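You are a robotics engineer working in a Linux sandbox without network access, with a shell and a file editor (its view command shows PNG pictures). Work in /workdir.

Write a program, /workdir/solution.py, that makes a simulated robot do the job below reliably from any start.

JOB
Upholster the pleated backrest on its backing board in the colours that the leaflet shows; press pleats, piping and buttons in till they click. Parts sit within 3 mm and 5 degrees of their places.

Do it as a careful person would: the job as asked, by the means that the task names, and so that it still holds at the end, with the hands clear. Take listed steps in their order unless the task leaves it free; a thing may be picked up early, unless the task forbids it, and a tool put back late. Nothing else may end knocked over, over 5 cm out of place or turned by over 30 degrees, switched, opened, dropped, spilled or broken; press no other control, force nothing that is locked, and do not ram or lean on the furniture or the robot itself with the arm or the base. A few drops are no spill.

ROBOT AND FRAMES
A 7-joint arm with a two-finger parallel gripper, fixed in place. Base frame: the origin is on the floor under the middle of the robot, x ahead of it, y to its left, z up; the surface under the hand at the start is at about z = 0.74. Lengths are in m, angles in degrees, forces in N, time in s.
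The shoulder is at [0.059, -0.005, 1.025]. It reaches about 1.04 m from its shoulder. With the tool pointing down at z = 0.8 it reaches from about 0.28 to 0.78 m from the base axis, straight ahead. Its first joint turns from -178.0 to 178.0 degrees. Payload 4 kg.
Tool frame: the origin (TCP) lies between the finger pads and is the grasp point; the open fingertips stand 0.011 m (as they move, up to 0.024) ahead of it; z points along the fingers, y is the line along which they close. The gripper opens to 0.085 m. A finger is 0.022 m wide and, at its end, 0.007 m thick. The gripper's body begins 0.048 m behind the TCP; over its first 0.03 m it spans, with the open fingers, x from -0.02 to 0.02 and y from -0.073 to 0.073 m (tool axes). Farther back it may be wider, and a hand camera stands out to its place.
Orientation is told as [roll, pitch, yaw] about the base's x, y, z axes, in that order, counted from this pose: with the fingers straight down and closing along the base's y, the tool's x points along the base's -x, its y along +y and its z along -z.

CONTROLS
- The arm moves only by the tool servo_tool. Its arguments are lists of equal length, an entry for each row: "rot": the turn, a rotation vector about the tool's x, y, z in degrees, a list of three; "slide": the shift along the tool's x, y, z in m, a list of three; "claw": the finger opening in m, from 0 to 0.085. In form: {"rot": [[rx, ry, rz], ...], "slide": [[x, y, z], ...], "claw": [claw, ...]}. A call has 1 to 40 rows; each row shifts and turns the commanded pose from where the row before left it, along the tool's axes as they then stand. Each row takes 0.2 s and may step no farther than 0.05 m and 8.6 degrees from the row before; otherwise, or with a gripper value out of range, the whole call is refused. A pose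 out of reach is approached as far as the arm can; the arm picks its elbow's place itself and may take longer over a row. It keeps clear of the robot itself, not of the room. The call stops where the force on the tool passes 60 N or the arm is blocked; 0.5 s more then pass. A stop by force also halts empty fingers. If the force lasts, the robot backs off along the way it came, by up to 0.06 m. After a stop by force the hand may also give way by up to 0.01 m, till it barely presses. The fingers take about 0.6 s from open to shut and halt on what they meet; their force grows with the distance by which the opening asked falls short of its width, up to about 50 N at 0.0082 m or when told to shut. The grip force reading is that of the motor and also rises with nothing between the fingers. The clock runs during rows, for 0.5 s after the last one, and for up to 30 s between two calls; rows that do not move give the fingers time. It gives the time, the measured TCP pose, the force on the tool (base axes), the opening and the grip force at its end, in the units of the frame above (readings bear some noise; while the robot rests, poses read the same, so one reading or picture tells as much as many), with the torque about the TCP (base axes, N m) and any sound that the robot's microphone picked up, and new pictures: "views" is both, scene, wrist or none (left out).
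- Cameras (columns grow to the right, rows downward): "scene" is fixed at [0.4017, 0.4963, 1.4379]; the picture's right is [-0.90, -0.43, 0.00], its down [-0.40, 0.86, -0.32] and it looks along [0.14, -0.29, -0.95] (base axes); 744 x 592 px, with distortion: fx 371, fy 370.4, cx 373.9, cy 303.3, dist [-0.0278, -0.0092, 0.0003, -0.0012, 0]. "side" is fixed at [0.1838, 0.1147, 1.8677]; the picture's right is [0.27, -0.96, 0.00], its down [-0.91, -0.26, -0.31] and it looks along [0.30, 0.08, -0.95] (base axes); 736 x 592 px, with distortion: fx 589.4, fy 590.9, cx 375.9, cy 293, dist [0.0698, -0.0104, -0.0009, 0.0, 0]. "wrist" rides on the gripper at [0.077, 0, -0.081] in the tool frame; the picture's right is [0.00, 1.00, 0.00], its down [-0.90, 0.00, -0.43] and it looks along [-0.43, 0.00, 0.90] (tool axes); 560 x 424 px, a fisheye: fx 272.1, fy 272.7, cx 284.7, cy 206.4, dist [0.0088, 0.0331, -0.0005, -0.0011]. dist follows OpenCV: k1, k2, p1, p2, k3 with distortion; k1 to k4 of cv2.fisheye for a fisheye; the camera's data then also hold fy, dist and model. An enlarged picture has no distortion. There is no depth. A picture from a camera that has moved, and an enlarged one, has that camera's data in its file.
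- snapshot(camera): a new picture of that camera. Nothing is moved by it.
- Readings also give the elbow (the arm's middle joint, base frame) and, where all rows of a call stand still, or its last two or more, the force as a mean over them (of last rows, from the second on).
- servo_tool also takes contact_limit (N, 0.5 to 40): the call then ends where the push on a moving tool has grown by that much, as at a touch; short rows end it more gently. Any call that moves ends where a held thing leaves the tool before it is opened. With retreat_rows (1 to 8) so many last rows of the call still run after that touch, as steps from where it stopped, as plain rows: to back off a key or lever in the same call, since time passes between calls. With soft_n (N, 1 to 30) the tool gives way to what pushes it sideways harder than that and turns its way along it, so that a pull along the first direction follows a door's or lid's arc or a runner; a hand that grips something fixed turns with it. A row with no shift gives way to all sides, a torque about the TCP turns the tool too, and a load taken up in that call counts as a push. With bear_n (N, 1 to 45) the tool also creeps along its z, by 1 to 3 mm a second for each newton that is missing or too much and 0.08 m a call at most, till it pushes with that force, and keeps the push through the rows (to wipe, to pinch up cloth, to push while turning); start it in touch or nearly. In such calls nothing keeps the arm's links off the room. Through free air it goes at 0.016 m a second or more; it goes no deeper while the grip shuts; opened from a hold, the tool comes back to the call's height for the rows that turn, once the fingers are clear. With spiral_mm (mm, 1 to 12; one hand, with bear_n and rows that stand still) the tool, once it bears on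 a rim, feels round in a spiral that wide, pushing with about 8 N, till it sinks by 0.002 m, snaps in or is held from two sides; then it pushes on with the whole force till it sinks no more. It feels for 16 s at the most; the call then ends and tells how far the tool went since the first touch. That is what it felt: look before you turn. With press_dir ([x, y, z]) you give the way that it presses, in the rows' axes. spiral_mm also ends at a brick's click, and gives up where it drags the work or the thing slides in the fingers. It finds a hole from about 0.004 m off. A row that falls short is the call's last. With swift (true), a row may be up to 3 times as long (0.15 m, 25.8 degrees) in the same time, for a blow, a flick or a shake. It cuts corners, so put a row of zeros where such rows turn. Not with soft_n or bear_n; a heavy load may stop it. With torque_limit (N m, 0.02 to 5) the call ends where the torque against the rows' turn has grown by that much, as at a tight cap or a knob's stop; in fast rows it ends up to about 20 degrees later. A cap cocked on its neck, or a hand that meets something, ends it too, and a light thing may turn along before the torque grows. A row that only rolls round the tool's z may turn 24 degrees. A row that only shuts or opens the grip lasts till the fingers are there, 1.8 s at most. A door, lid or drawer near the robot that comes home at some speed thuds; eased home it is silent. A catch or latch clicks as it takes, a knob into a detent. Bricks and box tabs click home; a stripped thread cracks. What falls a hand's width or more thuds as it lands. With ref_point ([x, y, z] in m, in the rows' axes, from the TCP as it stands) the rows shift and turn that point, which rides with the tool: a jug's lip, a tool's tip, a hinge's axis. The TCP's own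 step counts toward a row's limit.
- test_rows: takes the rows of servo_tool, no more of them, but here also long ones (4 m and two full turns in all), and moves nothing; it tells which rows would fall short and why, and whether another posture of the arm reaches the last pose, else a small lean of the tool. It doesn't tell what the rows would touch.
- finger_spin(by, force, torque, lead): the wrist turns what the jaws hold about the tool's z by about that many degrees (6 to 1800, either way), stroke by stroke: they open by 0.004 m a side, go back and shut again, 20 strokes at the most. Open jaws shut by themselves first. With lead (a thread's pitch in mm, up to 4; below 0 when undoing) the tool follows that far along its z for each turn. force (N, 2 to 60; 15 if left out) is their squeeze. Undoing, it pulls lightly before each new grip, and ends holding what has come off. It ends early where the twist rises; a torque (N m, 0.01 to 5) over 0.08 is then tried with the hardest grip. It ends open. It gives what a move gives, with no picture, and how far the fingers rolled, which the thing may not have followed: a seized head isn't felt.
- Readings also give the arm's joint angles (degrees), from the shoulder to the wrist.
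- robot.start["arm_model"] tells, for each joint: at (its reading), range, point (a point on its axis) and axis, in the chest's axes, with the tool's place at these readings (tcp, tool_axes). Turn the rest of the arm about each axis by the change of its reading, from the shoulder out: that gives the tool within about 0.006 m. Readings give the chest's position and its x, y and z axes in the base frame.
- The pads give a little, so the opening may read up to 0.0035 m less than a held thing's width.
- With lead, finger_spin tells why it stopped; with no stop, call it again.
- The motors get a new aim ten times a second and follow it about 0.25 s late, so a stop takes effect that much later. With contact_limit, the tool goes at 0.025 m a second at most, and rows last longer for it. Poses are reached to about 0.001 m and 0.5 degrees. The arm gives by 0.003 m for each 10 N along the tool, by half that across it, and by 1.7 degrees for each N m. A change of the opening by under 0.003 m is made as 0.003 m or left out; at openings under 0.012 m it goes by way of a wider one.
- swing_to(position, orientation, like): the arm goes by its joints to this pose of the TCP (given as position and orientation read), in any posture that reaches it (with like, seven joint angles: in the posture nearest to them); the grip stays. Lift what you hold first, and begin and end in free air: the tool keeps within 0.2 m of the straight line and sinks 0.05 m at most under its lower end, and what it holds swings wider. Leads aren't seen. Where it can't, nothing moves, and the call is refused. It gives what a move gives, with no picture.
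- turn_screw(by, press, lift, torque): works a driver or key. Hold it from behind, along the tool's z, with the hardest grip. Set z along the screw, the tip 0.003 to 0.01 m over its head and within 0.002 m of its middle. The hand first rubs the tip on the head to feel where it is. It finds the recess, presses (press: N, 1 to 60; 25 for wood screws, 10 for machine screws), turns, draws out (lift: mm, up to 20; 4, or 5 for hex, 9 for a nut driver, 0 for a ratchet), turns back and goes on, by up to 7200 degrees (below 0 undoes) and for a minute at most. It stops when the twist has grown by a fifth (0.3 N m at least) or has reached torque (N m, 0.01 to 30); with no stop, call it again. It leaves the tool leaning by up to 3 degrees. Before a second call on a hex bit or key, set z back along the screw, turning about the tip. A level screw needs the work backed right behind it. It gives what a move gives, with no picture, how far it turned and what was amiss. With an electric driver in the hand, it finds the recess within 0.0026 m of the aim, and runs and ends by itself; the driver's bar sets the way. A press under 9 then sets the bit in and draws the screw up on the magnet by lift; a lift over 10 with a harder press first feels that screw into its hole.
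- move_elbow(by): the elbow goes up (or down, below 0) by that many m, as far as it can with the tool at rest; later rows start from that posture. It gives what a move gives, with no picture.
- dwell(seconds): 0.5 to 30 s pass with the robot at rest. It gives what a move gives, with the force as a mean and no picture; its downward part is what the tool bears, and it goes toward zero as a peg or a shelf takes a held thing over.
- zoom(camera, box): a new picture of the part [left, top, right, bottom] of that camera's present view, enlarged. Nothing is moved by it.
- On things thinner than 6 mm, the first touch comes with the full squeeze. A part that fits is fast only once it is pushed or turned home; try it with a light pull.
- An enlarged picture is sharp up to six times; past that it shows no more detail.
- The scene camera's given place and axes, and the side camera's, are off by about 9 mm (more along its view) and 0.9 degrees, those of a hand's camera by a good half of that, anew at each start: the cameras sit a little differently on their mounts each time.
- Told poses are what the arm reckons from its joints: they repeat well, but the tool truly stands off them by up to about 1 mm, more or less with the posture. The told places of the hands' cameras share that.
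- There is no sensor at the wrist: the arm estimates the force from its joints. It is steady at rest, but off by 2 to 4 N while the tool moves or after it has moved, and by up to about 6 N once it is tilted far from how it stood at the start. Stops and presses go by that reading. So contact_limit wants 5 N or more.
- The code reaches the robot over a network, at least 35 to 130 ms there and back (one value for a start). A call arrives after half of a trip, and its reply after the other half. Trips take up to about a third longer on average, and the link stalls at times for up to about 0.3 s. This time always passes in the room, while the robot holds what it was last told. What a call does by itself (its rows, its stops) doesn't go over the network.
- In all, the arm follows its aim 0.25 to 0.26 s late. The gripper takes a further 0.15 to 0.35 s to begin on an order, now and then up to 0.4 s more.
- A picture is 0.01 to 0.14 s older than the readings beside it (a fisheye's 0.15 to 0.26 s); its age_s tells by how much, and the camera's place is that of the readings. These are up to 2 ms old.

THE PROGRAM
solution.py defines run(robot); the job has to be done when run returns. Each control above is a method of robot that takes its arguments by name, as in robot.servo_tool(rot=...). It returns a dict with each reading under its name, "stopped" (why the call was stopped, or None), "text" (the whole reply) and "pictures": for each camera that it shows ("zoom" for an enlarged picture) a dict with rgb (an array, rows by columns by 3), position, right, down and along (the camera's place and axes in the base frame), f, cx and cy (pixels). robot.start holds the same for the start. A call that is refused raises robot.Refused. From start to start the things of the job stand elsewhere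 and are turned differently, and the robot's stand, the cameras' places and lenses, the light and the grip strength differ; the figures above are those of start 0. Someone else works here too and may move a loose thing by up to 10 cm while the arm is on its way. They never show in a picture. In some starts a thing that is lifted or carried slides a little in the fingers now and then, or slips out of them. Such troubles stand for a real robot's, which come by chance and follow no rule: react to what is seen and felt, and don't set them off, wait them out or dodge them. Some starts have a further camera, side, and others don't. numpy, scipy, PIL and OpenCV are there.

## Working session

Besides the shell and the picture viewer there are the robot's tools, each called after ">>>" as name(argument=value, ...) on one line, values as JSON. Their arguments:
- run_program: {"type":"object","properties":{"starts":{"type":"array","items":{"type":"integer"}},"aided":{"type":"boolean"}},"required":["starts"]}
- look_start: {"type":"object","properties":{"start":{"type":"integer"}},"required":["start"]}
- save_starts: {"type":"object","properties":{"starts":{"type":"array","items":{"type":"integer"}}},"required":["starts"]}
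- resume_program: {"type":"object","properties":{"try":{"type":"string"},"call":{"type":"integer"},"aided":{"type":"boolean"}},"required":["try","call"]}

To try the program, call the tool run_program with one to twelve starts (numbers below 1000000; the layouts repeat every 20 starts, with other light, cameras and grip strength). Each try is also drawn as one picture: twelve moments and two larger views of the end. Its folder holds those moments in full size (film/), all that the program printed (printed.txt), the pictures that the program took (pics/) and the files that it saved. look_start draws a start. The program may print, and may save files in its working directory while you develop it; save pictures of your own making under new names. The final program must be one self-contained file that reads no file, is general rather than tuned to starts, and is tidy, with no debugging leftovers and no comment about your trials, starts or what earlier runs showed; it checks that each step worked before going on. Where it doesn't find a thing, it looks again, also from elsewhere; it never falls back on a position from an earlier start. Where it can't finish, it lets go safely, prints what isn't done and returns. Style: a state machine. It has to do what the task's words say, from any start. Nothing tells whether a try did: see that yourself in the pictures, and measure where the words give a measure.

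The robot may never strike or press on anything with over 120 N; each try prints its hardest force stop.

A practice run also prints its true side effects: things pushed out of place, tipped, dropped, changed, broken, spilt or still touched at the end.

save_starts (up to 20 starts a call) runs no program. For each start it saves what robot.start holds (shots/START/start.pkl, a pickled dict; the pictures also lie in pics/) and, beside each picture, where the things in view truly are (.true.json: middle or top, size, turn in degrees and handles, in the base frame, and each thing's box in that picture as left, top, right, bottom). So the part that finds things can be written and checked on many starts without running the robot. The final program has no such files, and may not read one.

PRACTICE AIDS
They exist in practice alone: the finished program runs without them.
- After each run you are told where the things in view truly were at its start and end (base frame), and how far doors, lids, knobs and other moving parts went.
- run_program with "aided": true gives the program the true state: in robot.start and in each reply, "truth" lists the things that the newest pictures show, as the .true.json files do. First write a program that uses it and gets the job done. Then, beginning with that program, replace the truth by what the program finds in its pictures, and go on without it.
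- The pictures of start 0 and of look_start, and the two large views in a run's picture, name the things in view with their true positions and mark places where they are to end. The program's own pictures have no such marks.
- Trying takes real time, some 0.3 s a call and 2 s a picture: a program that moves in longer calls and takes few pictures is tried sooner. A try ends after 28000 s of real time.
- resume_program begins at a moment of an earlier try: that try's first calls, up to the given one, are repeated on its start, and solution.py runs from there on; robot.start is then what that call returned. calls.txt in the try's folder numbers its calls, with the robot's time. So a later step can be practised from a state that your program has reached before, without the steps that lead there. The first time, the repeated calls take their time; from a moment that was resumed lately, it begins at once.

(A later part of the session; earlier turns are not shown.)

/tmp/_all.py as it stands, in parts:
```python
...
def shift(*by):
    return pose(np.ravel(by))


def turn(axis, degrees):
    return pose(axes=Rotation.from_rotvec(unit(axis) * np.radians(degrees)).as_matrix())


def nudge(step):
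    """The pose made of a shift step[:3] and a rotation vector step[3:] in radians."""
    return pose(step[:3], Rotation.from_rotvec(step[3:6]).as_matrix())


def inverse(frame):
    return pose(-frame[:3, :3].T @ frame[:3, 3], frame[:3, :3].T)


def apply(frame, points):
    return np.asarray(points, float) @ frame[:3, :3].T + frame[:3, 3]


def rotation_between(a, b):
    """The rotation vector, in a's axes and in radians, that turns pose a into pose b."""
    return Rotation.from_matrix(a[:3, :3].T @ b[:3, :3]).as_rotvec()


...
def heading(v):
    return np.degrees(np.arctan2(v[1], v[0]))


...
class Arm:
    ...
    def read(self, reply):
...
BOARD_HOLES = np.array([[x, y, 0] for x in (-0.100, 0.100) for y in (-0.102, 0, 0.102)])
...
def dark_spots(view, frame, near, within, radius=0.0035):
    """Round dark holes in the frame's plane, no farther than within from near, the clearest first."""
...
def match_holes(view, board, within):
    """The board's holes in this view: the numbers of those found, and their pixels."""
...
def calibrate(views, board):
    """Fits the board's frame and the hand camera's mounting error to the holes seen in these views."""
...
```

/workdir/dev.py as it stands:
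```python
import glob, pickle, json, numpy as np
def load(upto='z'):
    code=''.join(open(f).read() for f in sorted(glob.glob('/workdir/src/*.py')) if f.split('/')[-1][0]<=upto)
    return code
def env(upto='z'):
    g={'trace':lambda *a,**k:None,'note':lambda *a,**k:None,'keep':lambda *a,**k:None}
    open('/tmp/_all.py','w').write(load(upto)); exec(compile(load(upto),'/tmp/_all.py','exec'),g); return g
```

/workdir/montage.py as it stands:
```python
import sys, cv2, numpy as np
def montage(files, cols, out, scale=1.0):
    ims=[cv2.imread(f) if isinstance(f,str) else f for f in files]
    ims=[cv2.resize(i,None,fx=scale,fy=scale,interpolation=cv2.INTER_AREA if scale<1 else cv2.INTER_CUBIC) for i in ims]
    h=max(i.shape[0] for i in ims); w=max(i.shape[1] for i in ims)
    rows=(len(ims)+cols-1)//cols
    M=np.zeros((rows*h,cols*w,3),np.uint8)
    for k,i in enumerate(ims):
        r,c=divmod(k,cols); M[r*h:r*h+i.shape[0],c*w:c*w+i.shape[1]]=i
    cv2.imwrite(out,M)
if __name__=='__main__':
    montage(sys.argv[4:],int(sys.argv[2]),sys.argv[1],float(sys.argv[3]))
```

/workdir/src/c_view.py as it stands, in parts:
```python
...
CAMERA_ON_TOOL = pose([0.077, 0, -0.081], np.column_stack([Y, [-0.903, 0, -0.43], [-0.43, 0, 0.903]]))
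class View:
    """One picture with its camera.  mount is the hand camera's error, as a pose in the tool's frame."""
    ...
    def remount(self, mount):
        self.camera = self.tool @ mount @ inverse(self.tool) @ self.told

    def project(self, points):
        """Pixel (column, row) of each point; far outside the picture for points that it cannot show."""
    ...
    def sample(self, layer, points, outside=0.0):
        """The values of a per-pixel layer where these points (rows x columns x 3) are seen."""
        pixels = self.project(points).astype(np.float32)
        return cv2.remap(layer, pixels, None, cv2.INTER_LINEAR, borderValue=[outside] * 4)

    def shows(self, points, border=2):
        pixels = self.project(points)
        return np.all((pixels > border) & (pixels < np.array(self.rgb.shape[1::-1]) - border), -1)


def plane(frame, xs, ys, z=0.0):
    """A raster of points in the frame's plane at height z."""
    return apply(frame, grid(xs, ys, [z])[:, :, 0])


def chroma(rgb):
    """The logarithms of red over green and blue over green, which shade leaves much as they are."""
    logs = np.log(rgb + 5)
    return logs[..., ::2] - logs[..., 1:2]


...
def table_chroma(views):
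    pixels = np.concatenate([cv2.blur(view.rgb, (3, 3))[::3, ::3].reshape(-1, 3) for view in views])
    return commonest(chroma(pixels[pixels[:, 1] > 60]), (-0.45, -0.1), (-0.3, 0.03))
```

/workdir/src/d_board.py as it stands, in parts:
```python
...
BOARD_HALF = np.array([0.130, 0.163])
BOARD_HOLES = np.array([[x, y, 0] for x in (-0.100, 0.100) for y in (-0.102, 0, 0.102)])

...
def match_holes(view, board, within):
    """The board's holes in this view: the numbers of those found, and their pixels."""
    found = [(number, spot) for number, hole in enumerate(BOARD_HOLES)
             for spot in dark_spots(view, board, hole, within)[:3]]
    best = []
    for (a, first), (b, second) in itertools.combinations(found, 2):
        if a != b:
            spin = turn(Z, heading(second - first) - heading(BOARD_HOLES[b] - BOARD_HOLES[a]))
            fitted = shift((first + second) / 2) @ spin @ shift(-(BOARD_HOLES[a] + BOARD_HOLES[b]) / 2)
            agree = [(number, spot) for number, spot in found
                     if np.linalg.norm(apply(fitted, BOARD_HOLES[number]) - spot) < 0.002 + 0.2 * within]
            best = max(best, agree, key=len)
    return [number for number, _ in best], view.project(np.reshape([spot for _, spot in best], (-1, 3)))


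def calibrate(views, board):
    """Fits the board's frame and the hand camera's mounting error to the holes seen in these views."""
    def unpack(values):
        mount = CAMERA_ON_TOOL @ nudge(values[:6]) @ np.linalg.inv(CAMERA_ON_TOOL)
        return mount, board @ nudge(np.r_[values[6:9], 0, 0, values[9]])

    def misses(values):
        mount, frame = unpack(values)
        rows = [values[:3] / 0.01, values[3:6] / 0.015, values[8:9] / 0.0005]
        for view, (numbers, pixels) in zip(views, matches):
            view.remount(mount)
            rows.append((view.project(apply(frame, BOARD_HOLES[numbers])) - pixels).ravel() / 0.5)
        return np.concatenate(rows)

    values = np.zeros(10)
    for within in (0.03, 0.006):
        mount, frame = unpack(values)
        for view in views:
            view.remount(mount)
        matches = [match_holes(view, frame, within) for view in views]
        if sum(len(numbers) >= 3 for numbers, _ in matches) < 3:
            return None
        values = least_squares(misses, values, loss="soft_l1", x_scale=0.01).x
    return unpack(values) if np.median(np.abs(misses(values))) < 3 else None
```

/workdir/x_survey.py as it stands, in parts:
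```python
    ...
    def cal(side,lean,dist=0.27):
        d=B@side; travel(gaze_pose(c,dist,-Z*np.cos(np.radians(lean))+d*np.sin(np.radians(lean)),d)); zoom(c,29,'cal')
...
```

```bash
cd /workdir; cat >> dev.py <<'E'
def survey(i): return pickle.load(open(glob.glob(f'/workdir/runs/01[45]_start{i}/k001_survey.pkl')[0],'rb'))
def truth(i):
    T={}
    for c in ('scene','side','wrist'):
        for t in json.load(open(f'/workdir/shots/{i}/pics/000_{c}.true.json'))['things']: T[(t['name'],tuple(t['centre']))]=t
    return list(T.values())
E
cat > t2.py <<'E'
import dev,pickle,time,json
globals().update(dev.env('d'))
np.set_printoptions(precision=2,suppress=True,linewidth=170)
for i in range(20):
    d=dev.survey(i); V=[View(p,t) for tag,p,t in d['shots'] if tag=='cal']; t=time.time()
    r=calibrate(V,d['board'])
    if r is None:
        for v in V: v.remount(np.eye(4))
        print(i,'fail',[match_holes(v,d['board'],0.03)[0] for v in V], d['board'][:3,3]); continue
    m,b=r; res=[]
    for v in V:
        n,px=match_holes(v,b,0.006); res.append(v.project(apply(b,BOARD_HOLES[n]))-px)
    c=np.linalg.inv(CAMERA_ON_TOOL)@m@CAMERA_ON_TOOL
    print(i,(b[:3,3]*1000).round(1),round(heading(b[:3,0]),2),'mount',c[:3,3]*1000,np.degrees(rotation_between(np.eye(4),c)),[len(x) for x in res],'rms %.2f'%np.sqrt(np.mean(np.concatenate(res)**2)),len(dev.truth(i)))
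E
python3 t2.py
```

```text
0 [576.2 194.9 752. ] 45.0 mount [  4.7    2.83 -14.89] [-0.3  -0.86  0.27] [6, 6, 6] rms 0.35 16
1 [ 494.8 -218.7  752. ] 0.74 mount [-0.24 -2.87 -4.35] [-0.23  0.5  -0.39] [6, 6, 6] rms 0.39 16
2 [503.9 264.7 752. ] 44.94 mount [-3.03  6.19  3.71] [-0.46  0.05 -0.04] [6, 6, 6] rms 0.74 16
3 [433.6 336.5 752. ] 45.16 mount [ 1.39 -1.99 -4.88] [ 0.12  0.86 -0.07] [6, 6, 6] rms 0.29 16
4 [496.  -20.5 752. ] -1.17 mount [ 9.27  2.67 -9.33] [ 0.8  -0.18  0.85] [6, 6, 6] rms 0.25 16
5 [496.1 -20.2 752. ] 1.01 mount [-1.68  3.12 -7.98] [ 0.12  0.69 -0.74] [6, 6, 6] rms 0.42 16
6 [545.  -71.5 752. ] -0.85 mount [-1.48  0.15 -9.39] [-0.22 -0.35  0.53] [6, 6, 6] rms 0.29 16
7 [495.8 -21.1 752. ] -0.39 mount [ 1.6  -6.27 -6.65] [-0.36 -0.24  0.09] [6, 6, 6] rms 0.26 16
8 [ 494.  -220.2  752. ] -0.59 mount [-5.16  0.8  -4.39] [ 0.06 -0.62  0.67] [6, 6, 6] rms 0.41 16
9 [496.6  79.1 752. ] 0.02 mount [ -0.65   6.62 -12.35] [-0.11 -0.58 -0.23] [6, 6, 6] rms 0.26 16
10 [ 547.4 -169.   752. ] -0.19 mount [ 1.59  2.94 -0.01] [ 0.12 -0.27  0.22] [6, 6, 6] rms 0.27 16
11 [575.6 193.9 752. ] 45.34 mount [ -6.24   6.57 -12.38] [ 0.68  0.48 -0.06] [6, 6, 6] rms 0.34 16
12 [544.6  31.1 752. ] 0.04 mount [  0.94  -1.11 -10.76] [0.49 0.1  0.28] [6, 6, 6] rms 0.26 16
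13 [ 336.1 -363.3  752. ] -41.64 mount [-3.22  1.4   0.05] [ 0.13  1.45 -3.03] [6, 6, 6] rms 0.59 16
14 [504.7 264.  752. ] 44.98 mount [4.05 0.39 6.75] [ 0.19 -0.35  0.17] [6, 6, 6] rms 0.23 16
15 [597.7 -19.1 752. ] 0.73 mount [  0.77  -0.12 -11.52] [-0.05  0.57 -0.56] [6, 6, 6] rms 0.39 16
16 [505.4 267.3 752. ] 44.75 mount [-1.66  6.99  5.79] [0.19 0.6  0.67] [6, 6, 6] rms 0.21 16
17 fail [[0, 1], [0, 1], [0, 1]] [ 0.49 -0.11  0.75]
18 fail [[0, 1, 2], [0, 1], [0, 1, 2]] [0.43 0.33 0.75]
19 [ 335.9 -365.5  752. ] -44.98 mount [ -0.35   4.02 -14.42] [ 0.16 -0.24 -0.24] [6, 6, 6] rms 0.25 16
```

```bash
cd /workdir; cat > t3.py <<'E'
import dev
globals().update(dev.env('d'))
np.set_printoptions(precision=1,suppress=True,linewidth=170)
ims=[]
for i in (17,18):
    d=dev.survey(i); V=[View(p,t) for tag,p,t in d['shots'] if tag=='cal']
    for v in V[:2]:
        print(i,[[ (apply(inverse(d['board']),s)[:2]*1000).round().tolist() for s in dark_spots(v,d['board'],h,0.03)[:2]] for h in BOARD_HOLES])
        ims.append(v.rgb[...,::-1].astype(np.uint8))
from montage import montage
montage(ims,4,'v/w.png',0.6)
E
python3 t3.py
```

```text
17 [[[-88.0, -107.0]], [[-88.0, -14.0]], [[-89.0, 80.0]], [[95.0, -107.0]], [[95.0, -14.0]], [[95.0, 80.0]]]
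17 [[[-95.0, -104.0]], [[-95.0, -10.0]], [[-95.0, 82.0]], [[88.0, -104.0]], [[87.0, -10.0]], [[87.0, 83.0]]]
18 [[[-86.0, -92.0]], [[-86.0, 2.0]], [[-85.0, 97.0]], [[99.0, -93.0]], [[100.0, 1.0]], [[100.0, 96.0]]]
18 [[[-86.0, -87.0]], [[-86.0, 7.0]], [[-86.0, 100.0]], [[97.0, -88.0]], [[98.0, 6.0]], [[98.0, 100.0]]]
```

View /workdir/v/w.png

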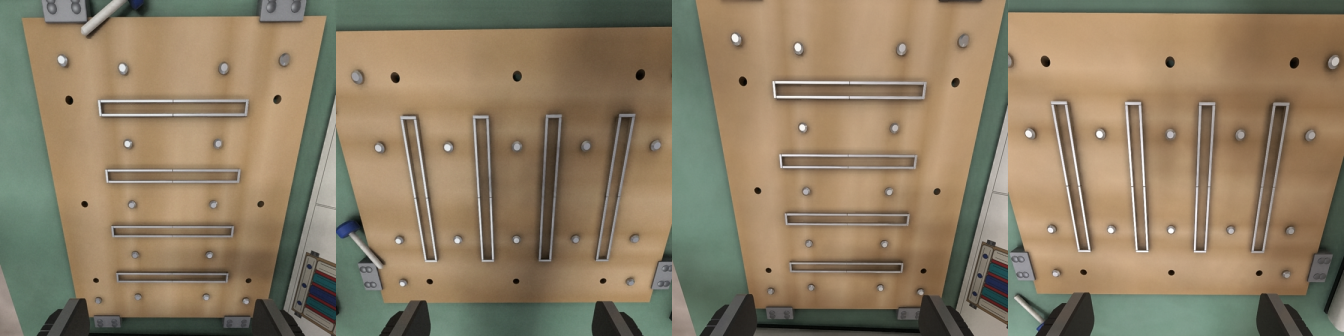

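```bash
cd /workdir; python3 - <<'E'
s=open('src/d_board.py').read()
a=s.index("    best = []\n    for (a, first)"); b=s.index("    return [number for number, _ in best]")
s=s[:a]+'''    holes = BOARD_HOLES[[number for number, _ in found]] @ [1, 1j, 0]
    spots = np.array([apply(inverse(board), spot) @ [1, 1j, 0] for _, spot in found])
    best = []
    for a, b in itertools.combinations(range(len(found)), 2):
        stretch = (spots[a] - spots[b]) / (holes[a] - holes[b]) if holes[a] != holes[b] else 0
        if abs(stretch - 1) < 5 * within:
            misses = np.abs(spots[a] + stretch * (holes - holes[a]) - spots)
            best = max(best, [found[k] for k in np.flatnonzero(misses < 0.002 + 0.1 * within)], key=len)
'''+s[b:]
s=s.replace("for within in (0.03, 0.006):","for within in (0.035, 0.006):")
open('src/d_board.py','w').write(s)
E
cat > t4.py <<'E'
import dev,pickle,time,json
globals().update(dev.env('d'))
np.set_printoptions(precision=2,suppress=True,linewidth=170)
D=[]
for i in range(20):
    d=dev.survey(i); V=[View(p,t) for tag,p,t in d['shots'] if tag=='cal']
    m,b=calibrate(V,d['board'])
    W=[View(p,t,m) for tag,p,t in d['shots'] if tag in('survey','board')]
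    M=[match_holes(v,b,0.006) for v in V]+[match_holes(v,b,0.015) for v in W]
    for v in V+W: v.rgb=None
    D.append((V+W,M,b))
pickle.dump([( [v.__dict__ for v in V],M,b) for V,M,b in D],open('v/ba.pkl','wb'))
E
python3 t4.py; cat > t5.py <<'E'
import dev,pickle
globals().update(dev.env('d'))
np.set_printoptions(precision=2,suppress=True,linewidth=170)
D=pickle.load(open('v/ba.pkl','rb'))
for i,(VV,M,b) in enumerate(D):
    V=[]
    for dct in VV: v=View.__new__(View); v.__dict__=dct; V.append(v)
    def res(x,free):
        mount=CAMERA_ON_TOOL@nudge(x[:6])@np.linalg.inv(CAMERA_ON_TOOL); fr=b@nudge(np.r_[x[6:9],0,0,x[9]])
        H=BOARD_HOLES*[1+x[10],1+x[11],1]; r=[x[8:9]/(1 if free else 1e-4),x[10:12]/(1 if free else 1e-5)]
        for v,(n,px) in zip(V,M):
            v.remount(mount); r.append((v.project(apply(fr,H[n]))-px).ravel())
        return np.concatenate(r)
    out=''
    for free in (0,1):
        r=least_squares(res,np.zeros(12),args=(free,),loss='soft_l1',x_scale=0.01); x=r.x; fr=b@nudge(np.r_[x[6:9],0,0,x[9]])
        out+=f" | {(fr[:3,3]*1000).round(1)} {heading(fr[:3,0]):.2f} z{x[2]*1000:.1f} rms {np.sqrt(np.mean(r.fun**2)):.2f}"+(f" H {100*(1+x[10]):.1f} {102*(1+x[11]):.1f}" if free else '')
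    print(i,''.join(str(len(n)) for n,_ in M),out)
E
python3 t5.py
```

```text
0 666656646  | [576.1 194.9 752. ] 44.88 z-14.5 rms 1.27 | [576.1 194.9 752.8] 44.92 z-10.4 rms 0.28 H 98.0 99.9
1 666625646  | [ 494.8 -218.7  752. ] 0.09 z-4.0 rms 1.22 | [ 494.9 -218.8  751.5] 0.05 z1.1 rms 0.27 H 98.0 99.9
2 666646646  | [503.8 264.7 752. ] 44.87 z4.2 rms 1.24 | [503.9 264.7 751.9] 44.90 z8.3 rms 0.52 H 98.1 100.1
3 666656656  | [433.7 336.4 752. ] 45.05 z-4.5 rms 1.21 | [433.7 336.3 751.3] 45.03 z0.8 rms 0.25 H 97.9 99.9
4 666656656  | [495.9 -20.6 752. ] -0.06 z-9.0 rms 1.12 | [496.1 -20.6 752.2] -0.04 z-4.9 rms 0.29 H 98.1 100.1
5 666656656  | [495.9 -20.4 752. ] 0.04 z-7.5 rms 1.22 | [495.8 -20.3 750.6] 0.04 z-1.7 rms 0.40 H 98.0 100.0
6 666636646  | [545.  -71.5 752. ] 0.02 z-8.9 rms 1.25 | [545.  -71.5 751.3] 0.00 z-3.3 rms 0.26 H 97.9 99.9
7 666626626  | [495.8 -21.1 752. ] 0.00 z-6.5 rms 1.15 | [495.6 -21.2 752.8] 0.01 z-2.4 rms 0.26 H 98.0 100.0
8 666656646  | [ 494.  -220.2  752. ] -0.03 z-3.9 rms 1.30 | [ 494.  -219.9  751.4] 0.04 z1.2 rms 0.34 H 98.0 99.9
9 666656666  | [496.5  79.1 752. ] -0.13 z-11.8 rms 1.12 | [496.5  79.3 751.7] -0.12 z-7.1 rms 0.23 H 98.1 100.1
10 666625636  | [ 547.3 -169.   752. ] 0.03 z0.3 rms 1.10 | [ 547.4 -168.9  751.4] 0.04 z5.0 rms 0.27 H 98.2 100.2
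11 666656646  | [575.5 193.8 752. ] 44.97 z-11.8 rms 1.13 | [575.4 193.8 751.5] 44.98 z-7.4 rms 0.31 H 98.2 100.1
12 666646656  | [544.5  31.  752. ] -0.00 z-10.3 rms 1.14 | [544.5  31.1 751.1] -0.00 z-5.1 rms 0.26 H 98.1 100.0
13 666603306  | [ 336.1 -363.3  752. ] -44.94 z0.1 rms 1.01 | [ 336.1 -363.3  752.4] -45.00 z5.1 rms 0.56 H 97.8 99.7
14 666646646  | [504.7 263.9 752. ] 45.02 z7.1 rms 1.19 | [504.7 263.7 751.2] 45.03 z12.1 rms 0.30 H 98.1 100.1
15 666656656  | [597.5 -19.1 752. ] 0.05 z-11.0 rms 0.98 | [597.5 -19.1 751. ] 0.03 z-6.6 rms 0.37 H 98.4 100.5
16 666626636  | [505.2 267.2 752. ] 45.08 z6.2 rms 1.16 | [505.2 267.  751.3] 45.09 z11.2 rms 0.24 H 98.0 100.0
17 666656666  | [ 493.7 -121.   752. ] 0.04 z-24.5 rms 1.28 | [ 493.6 -120.9  752.4] 0.03 z-19.6 rms 0.26 H 97.8 99.7
18 666656666  | [434.7 335.7 752. ] 45.03 z-21.2 rms 1.17 | [434.7 335.5 752. ] 45.03 z-16.5 rms 0.28 H 98.0 100.0
19 666666656  | [ 335.8 -365.5  752. ] -44.98 z-13.9 rms 1.22 | [ 335.9 -365.4  751. ] -44.99 z-8.1 rms 0.23 H 97.9 99.9
```

```bash
cd /workdir; python3 - <<'E'
s=open('src/d_board.py').read()
s=s.replace("for x in (-0.100, 0.100) for y in (-0.102, 0, 0.102)","for x in (-0.098, 0.098) for y in (-0.1, 0, 0.1)")
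s=s.replace("for within in (0.035, 0.006):","for within in (0.035, 0.012, 0.006):")
s=s.replace("matches = [match_holes(view, frame, within) for view in views]","matches = [match_holes(view, frame, within) if within < 0.02 or not view.fisheye else ([], np.zeros((0, 2)))\n                   for view in views]")
s=s.replace("values[8:9] / 0.0005]","values[8:9] / 0.0002]")
open('src/d_board.py','w').write(s)
E
cat > t6.py <<'E'
import dev,pickle
globals().update(dev.env('d'))
C=[]
for i in range(20):
    d=dev.survey(i); V=[View(p,t) for tag,p,t in d['shots'] if tag!='leaflet']
    C.append(calibrate(V,d['board']))
pickle.dump(C,open('v/cal.pkl','wb'))
E
time python3 t6.py; cat >> dev.py <<'E'
def views(g,i,tags):
    m,b=pickle.load(open('/workdir/v/cal.pkl','rb'))[i]
    return [g['View'](p,t,m) for tag,p,t in survey(i)['shots'] if tag in tags],b
E
cat > t7.py <<'E'
import dev,pickle
globals().update(dev.env('d'))
from scipy.signal import find_peaks
np.set_printoptions(precision=1,suppress=True,linewidth=170)
S=[dev.views(globals(),i,['cal']) for i in range(20)]
def avg(xs,ys,z,ks=(0,1,2)):
    return np.nanmean([V[k].sample(V[k].rgb,plane(b,xs,ys,z),np.nan) for V,b in S for k in ks],0)
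ys=np.arange(-.12,.12,.0001)
for z in (.003,.004,.005,.006,.007):
    o=avg(np.arange(-.03,.03,.002),ys,z).mean(0); s=o[:,2]/o[:,0]; pk,_=find_peaks(s,prominence=0.1); print(z,ys[pk]*1000,s[pk].mean().round(3))
xs=np.arange(-.09,.09,.0001); o=avg(xs,np.arange(.029,.033,.001),.005).mean(1); s=o[:,2]/o[:,0]; pk,_=find_peaks(s,prominence=0.1); print('ends',xs[pk]*1000)
xs=np.arange(-.16,.16,.0001); o=avg(xs,np.arange(.04,.06,.002),0).mean(1); s=np.abs(np.gradient(o[:,0]/o[:,1])); pk,_=find_peaks(s,height=s.max()*.5,distance=30); print('edge u',xs[pk]*1000)
ys=np.arange(-.19,.19,.0001); o=avg(np.arange(-.02,.02,.002),ys,0).mean(0); s=np.abs(np.gradient(o[:,0]/o[:,1])); pk,_=find_peaks(s,height=s.max()*.4,distance=30); print('edge v',ys[pk]*1000)
xs=np.arange(-.14,.14,.0002); ys=np.arange(-.19,.19,.0002)
for z in (.005,.007):
    o=avg(xs,ys,z); m=(o[...,2]/o[...,0]>0.85).astype(np.uint8); n,l,st,ce=cv2.connectedComponentsWithStats(m)
    print(z,[(round(ce[i,1]/5-140,1),round(ce[i,0]/5-190,1)) for i in range(1,n) if 200<st[i,4]<2500 and st[i,2]<65 and st[i,3]<65 and ce[i,1]<700])
o=avg(np.arange(.15,-.15,-.0005),np.arange(.2,-.2,-.0005),.005); cv2.imwrite('v/o.png',np.nan_to_num(o)[...,::-1])
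E
python3 t7.py 2>/dev/null | sed 's/np.float64//g'
```

```text
real	0m25.212s
user	0m25.008s
sys	0m0.376s
```

View /workdir/v/o.png

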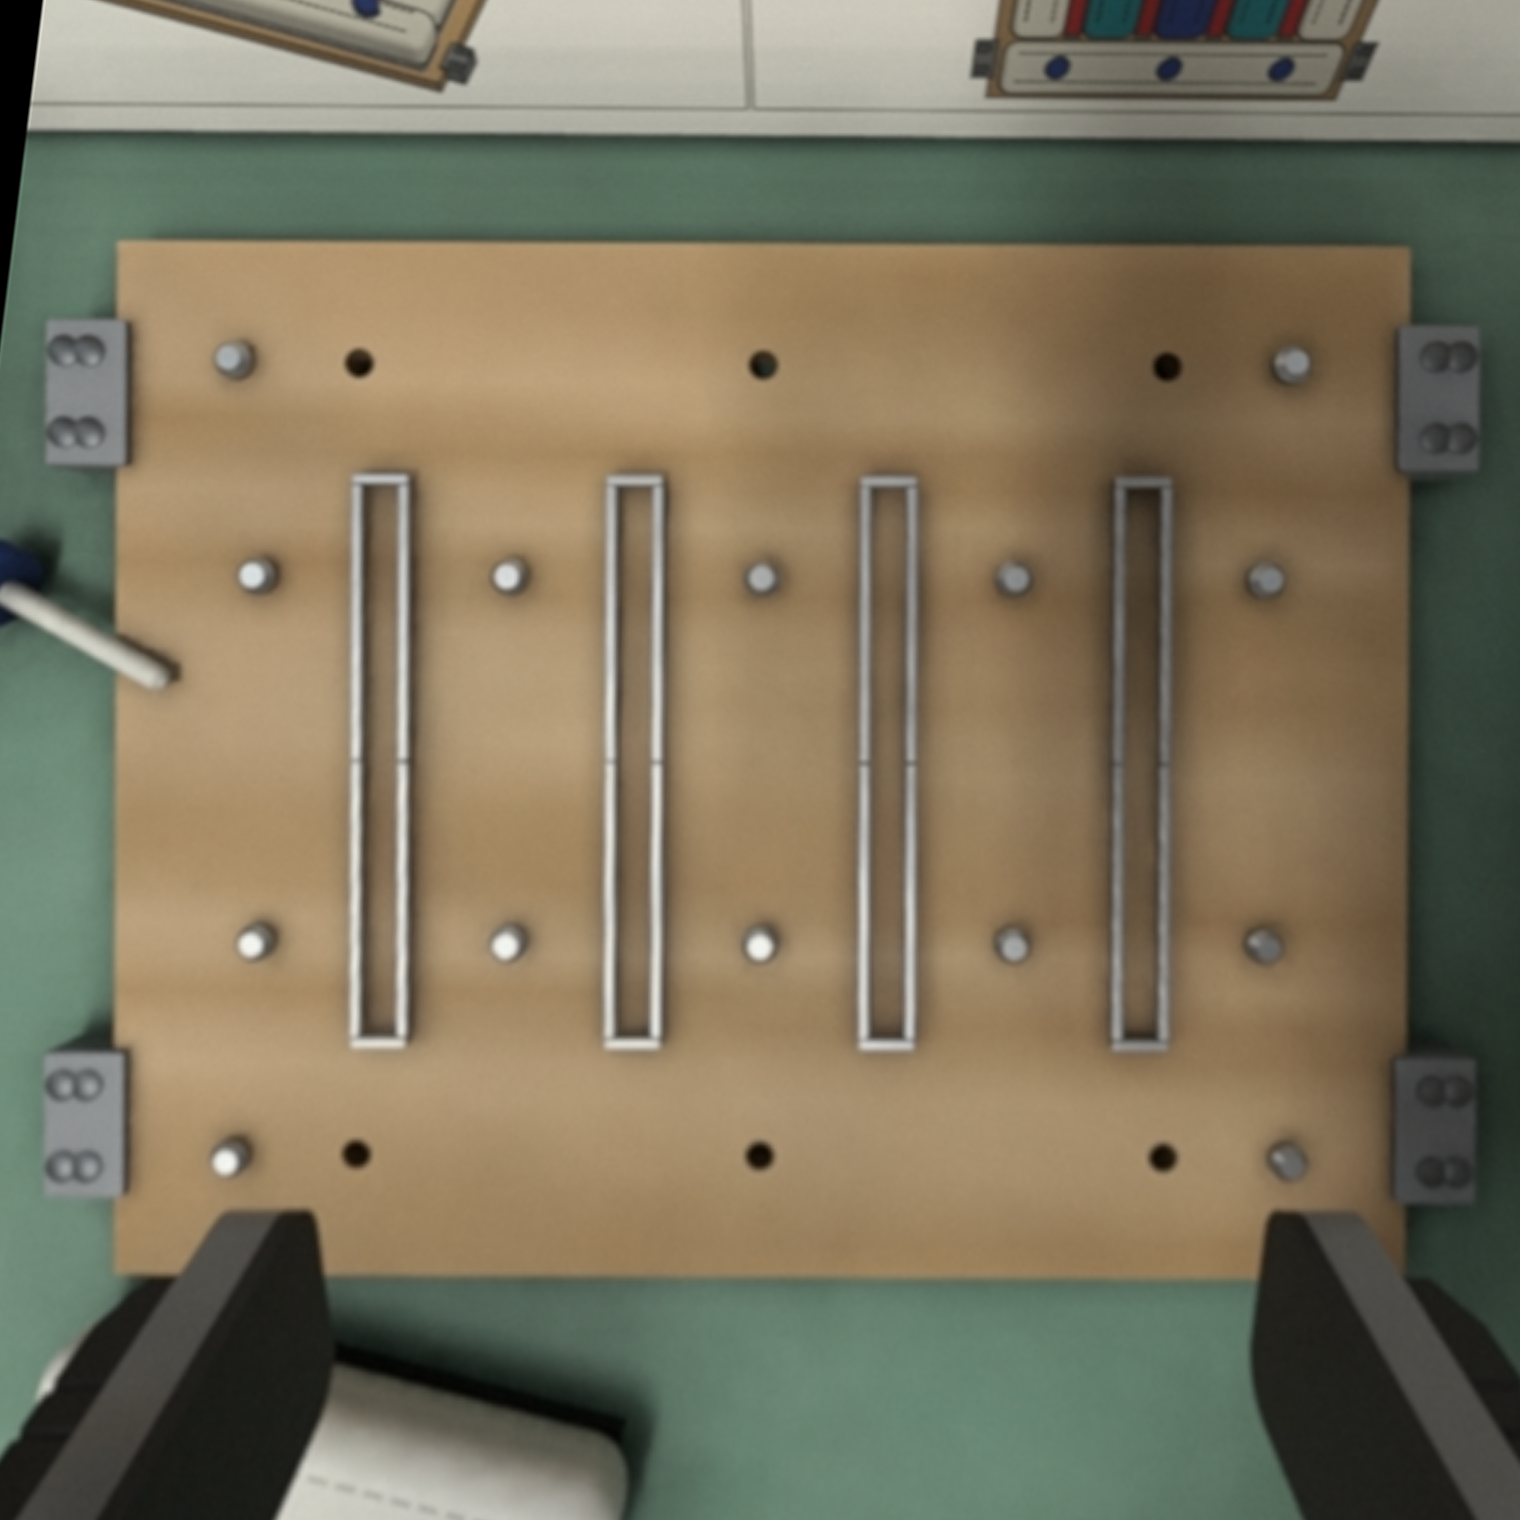

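```bash
cd /workdir; sed -i 's/^def views(g,i,tags):/def views(g,i,tags=("cal","survey","board")):/' dev.py; python3 -W ignore t7.py 2>&1| sed 's/np.float64//g' | tail -20
```

```text
(no output)
```

```bash
cd /workdir; python3 -W ignore t7.py; echo rc $?; free -m | head -2; python3 -c "
import dev
d=dev.survey(0); print([(t,p['rgb'].shape,p['rgb'].dtype) for t,p,_ in d['shots']])"
```

```text
rc 137
               total        used        free      shared  buff/cache   available
Mem:            3984         223        3868          13          32        3761
[('cal', (560, 560, 3), dtype('uint8')), ('board', (424, 560, 3), dtype('uint8')), ('leaflet', (560, 560, 3), dtype('uint8')), ('survey', (424, 560, 3), dtype('uint8')), ('survey', (424, 560, 3), dtype('uint8')), ('cal', (560, 560, 3), dtype('uint8')), ('survey', (424, 560, 3), dtype('uint8')), ('survey', (424, 560, 3), dtype('uint8')), ('cal', (560, 560, 3), dtype('uint8')), ('board', (424, 560, 3), dtype('uint8')), ('leaflet', (560, 560, 3), dtype('uint8'))]bash:  2643 Killed                     python3 -W ignore t7.py
```

```bash
cd /workdir; python3 - <<'E'
s=open('t7.py').read()
s=s.replace("    return np.nanmean([V[k].sample(V[k].rgb,plane(b,xs,ys,z),np.nan) for V,b in S for k in ks],0)","""    A=0;N=0
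    for V,b in S:
        P=plane(b,xs,ys,z)
        for k in ks:
            m=V[k].shows(P)[...,None]; A=A+V[k].sample(V[k].rgb,P)*m; N=N+m
    return A/np.maximum(N,1)+1e-3""").replace("xs=np.arange(-.14,.14,.0002); ys=np.arange(-.19,.19,.0002)","xs=np.arange(-.14,0,.0004); ys=np.arange(-.19,.19,.0004)").replace("/5-","/2.5-").replace("200<st[i,4]<2500 and st[i,2]<65 and st[i,3]<65 and ce[i,1]<700","50<st[i,4]<600 and st[i,2]<33 and st[i,3]<33")
open('t7.py','w').write(s)
E
python3 -W ignore t7.py 2>&1| sed 's/np.float64//g' | tail -20
```

```text
[ WARN:0@25.267] global loadsave.cpp:1063 imwrite_ Unsupported depth image for selected encoder is fallbacked to CV_8U.
0.003 [-99.2 -87.8 -36.9 -25.5  25.4  36.9  87.8  99.2] 0.974
0.004 [-98.9 -87.5 -36.8 -25.4  25.4  36.7  87.5  98.9] 0.98
0.005 [-98.5 -87.2 -36.6 -25.3  25.3  36.6  87.2  98.5] 0.982
0.006 [-98.1 -86.9 -36.5 -25.2  25.2  36.5  86.8  98.1] 0.979
0.007 [-97.8 -86.6 -36.3 -25.1  25.1  36.3  86.5  97.8] 0.972
ends [-68.6  68.6]
edge u [-128.3  128.4]
edge v [-160.6  -98.1  -86.6  -39.1  -35.1  -27.4  -23.8   23.8   27.8   35.1   39.4   86.6   98.2  160.2]
0.005 [((-97.1), (-129.0)), ((-97.1), (129.2)), ((-44.4), (-122.9)), ((-44.3), (-61.5)), ((-44.3), (0.1)), ((-44.3), (61.6)), ((-44.4), (123.1))]
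0.007 [((-96.4), (-128.1)), ((-96.2), (128.3)), ((-43.8), (61.1)), ((-44.0), (-122.1)), ((-44.0), (-61.0)), ((-43.8), (0.1)), ((-43.9), (122.2))]
```

```bash
cd /workdir
cat > t8.py <<'E'
import dev,pickle
globals().update(dev.env('d'))
from montage import montage
ims=[]
for i in range(20):
    V,b=dev.views(globals(),i,['leaflet']); best=[]
    def fr(u,l): return b@shift(u,0,-.012)@turn(Y,l-90)
    for l in range(16,40,2):
        for u in np.arange(.145,.18,.002):
            P=plane(fr(u,l),np.arange(.015,.11,.001),np.arange(-.15,.02,.001)); a=[v.sample(v.rgb[...,1],P,np.nan) for v in V]; m=np.isfinite(a[0]+a[1])
            best.append((np.corrcoef(a[0][m],a[1][m])[0,1],u,l))
    c,u,l=max(best); print(i,round(c,2),round(u,3),l,end='; ')
    ims.append(V[0].sample(V[0].rgb,plane(fr(u,l),np.arange(.13,-.01,-.0007),np.arange(0.02,-.19,-.0007)))[...,::-1].astype(np.uint8))
montage(ims,5,'v/w.png',0.9)
E
python3 t8.py
```

```text
0 0.95 0.151 30; 1 0.95 0.153 28; 2 0.93 0.155 26; 3 0.97 0.155 30; 4 0.93 0.153 30; 5 0.94 0.151 30; 6 0.98 0.153 30; 7 0.97 0.155 30; 8 0.88 0.151 30; 9 0.95 0.155 28; 10 0.93 0.155 28; 11 0.93 0.151 30; 12 0.97 0.155 28; 13 0.95 0.149 30; 14 0.97 0.157 30; 15 0.97 0.153 30; 16 0.96 0.155 28; 17 0.92 0.153 30; 18 0.94 0.149 32; 19 0.94 0.155 28; 
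```

View /workdir/v/w.png

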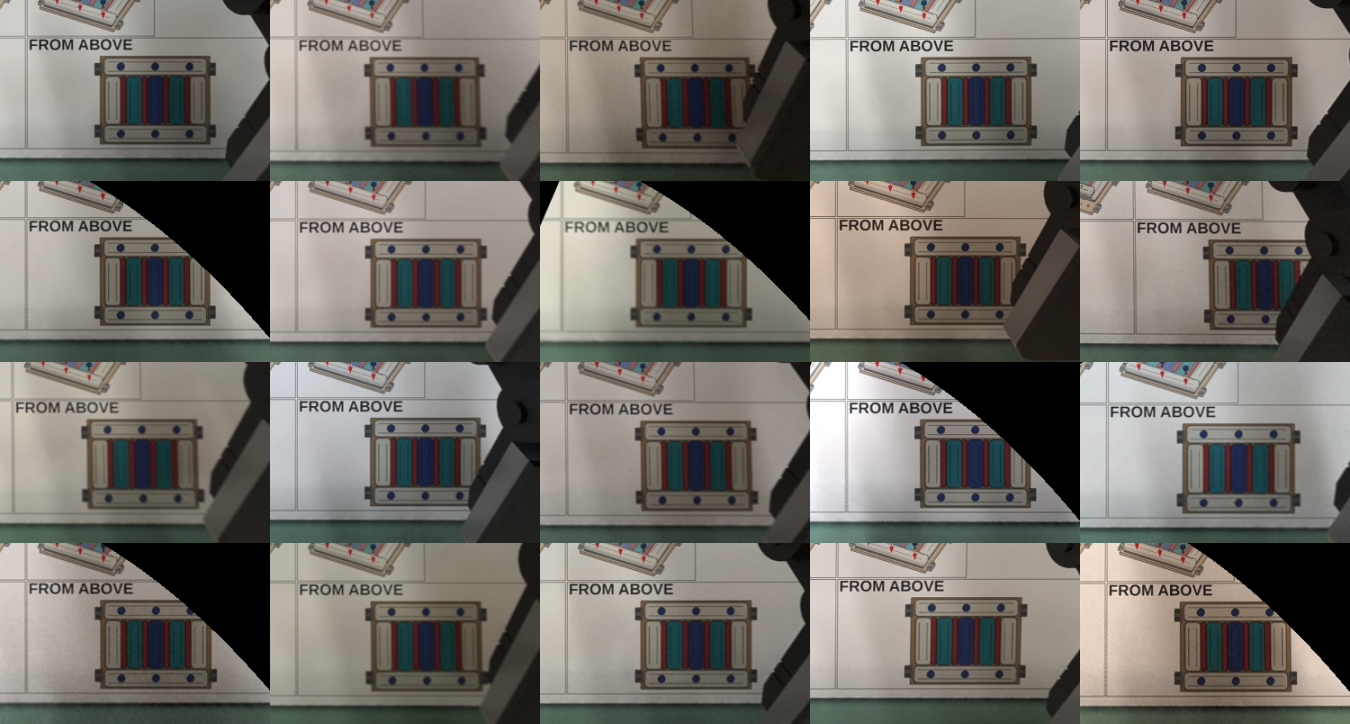

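```bash
cd /workdir
cat > t9.py <<'E'
import dev,pickle
globals().update(dev.env('d'))
np.set_printoptions(precision=2,suppress=True,linewidth=170)
from montage import montage
ims=[]
for i in range(20):
    V,b=dev.views(globals(),i,['survey']); T=dev.truth(i)
    V.sort(key=lambda v:apply(inverse(b),v.camera[:3,3])[1])
    gs=np.array([table_chroma([v]) for v in V]); g=gs.mean(0); out={}
    for t in T:
        v=min(V,key=lambda v:np.linalg.norm(v.camera[:3,3]-t['centre'])); c=np.array(t['centre'])
        ch=chroma(cv2.blur(v.rgb,(3,3)))-table_chroma([v]); gl=np.median(v.rgb[...,1][np.linalg.norm(ch,axis=-1)<.06])
        if 'pleat' in t['name'] or 'bolster' in t['name']: p=c+[0,0,.018]+turn(Z,t['yaw'])[:3,1]*.04
        elif 'strip' in t['name'] and t['tilt']==0: p=c+[0,0,.014]
        else: continue
        s=v.sample(ch,p[None,None])[0,0]; l=v.sample(v.rgb,p[None,None])[0,0,1]/gl
        k='red' if s[0]>.8 else 'white' if s[0]>.1 and s[1]<.3 else 'teal' if s[0]<-.3 and s[1]<.35 else 'blue'
        out.setdefault(k,[]).append([*s,l])
    s=V[1].sample(chroma(cv2.blur(V[1].rgb,(3,3)))-gs[1],plane(b,np.arange(.08,.12,.005),np.arange(-.08,-.02,.005))).reshape(-1,2)
    if i%2==0: print(i,'g',g,'sd',gs.std(0).max().round(3),'wood',np.median(s,0),*[f"{k}{np.mean(x,0)}" for k,x in sorted(out.items())])
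    xs=np.arange(.27,-.27,-.0016); ys=np.arange(.53,-.58,-.0016); P=plane(b,xs,ys,0.0)
    o=np.where((ys>0.1)[None,:,None],V[3].sample(V[3].rgb,P),np.where((ys<-.1)[None,:,None],V[0].sample(V[0].rgb,P),0))
    o=np.concatenate([o[:,ys>.13],o[:,ys<-.17]],1); o=np.ascontiguousarray(o[...,::-1].astype(np.uint8)); cv2.putText(o,str(i),(5,20),0,.7,(0,255,255),2); ims.append(o)
montage(ims[:12],3,'v/w.png',0.95); montage(ims[12:],3,'v/w2.png',0.95)
E
python3 t9.py
```

```text
0 g [-0.24 -0.1 ] sd 0.006 wood [ 0.4  -0.14] blue[0.05 0.57 0.76] red[1.27 0.17 0.43] teal[-0.64  0.2   1.06] white[0.23 0.09 1.61]
2 g [-0.17 -0.16] sd 0.007 wood [ 0.39 -0.13] blue[0.07 0.49 1.02] red[1.2  0.17 0.5 ] teal[-0.71  0.21  1.12] white[0.22 0.1  1.55]
4 g [-0.19 -0.12] sd 0.006 wood [ 0.39 -0.13] blue[0.03 0.58 0.83] red[1.13 0.16 0.57] teal[-0.67  0.2   1.02] white[0.22 0.09 1.68]
6 g [-0.19 -0.11] sd 0.006 wood [ 0.39 -0.14] blue[0.03 0.59 0.86] red[1.21 0.17 0.46] teal[-0.65  0.19  1.07] white[0.22 0.09 1.75]
8 g [-0.13 -0.18] sd 0.007 wood [ 0.38 -0.14] blue[0.04 0.59 0.79] red[1.14 0.16 0.55] teal[-0.72  0.21  1.07] white[0.19 0.11 1.61]
10 g [-0.21 -0.14] sd 0.008 wood [ 0.39 -0.14] blue[0.04 0.56 0.84] red[1.28 0.16 0.44] teal[-0.73  0.2   1.05] white[0.23 0.1  1.58]
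12 g [-0.18 -0.12] sd 0.007 wood [ 0.36 -0.12] blue[0.05 0.51 0.93] red[1.25 0.13 0.35] teal[-0.7   0.2   1.03] white[0.18 0.11 1.71]
14 g [-0.25 -0.08] sd 0.006 wood [ 0.39 -0.13] blue[0.03 0.61 0.53] red[1.23 0.15 0.41] teal[-0.73  0.2   1.11] white[0.23 0.09 1.56]
16 g [-0.2  -0.17] sd 0.009 wood [ 0.38 -0.13] blue[0.06 0.51 1.02] red[1.24 0.17 0.45] teal[-0.71  0.21  1.07] white[0.22 0.1  1.61]
18 g [-0.2  -0.13] sd 0.011 wood [ 0.39 -0.13] blue[0.03 0.59 0.79] red[1.24 0.14 0.37] teal[-0.66  0.2   1.05] white[0.23 0.1  1.66]
```

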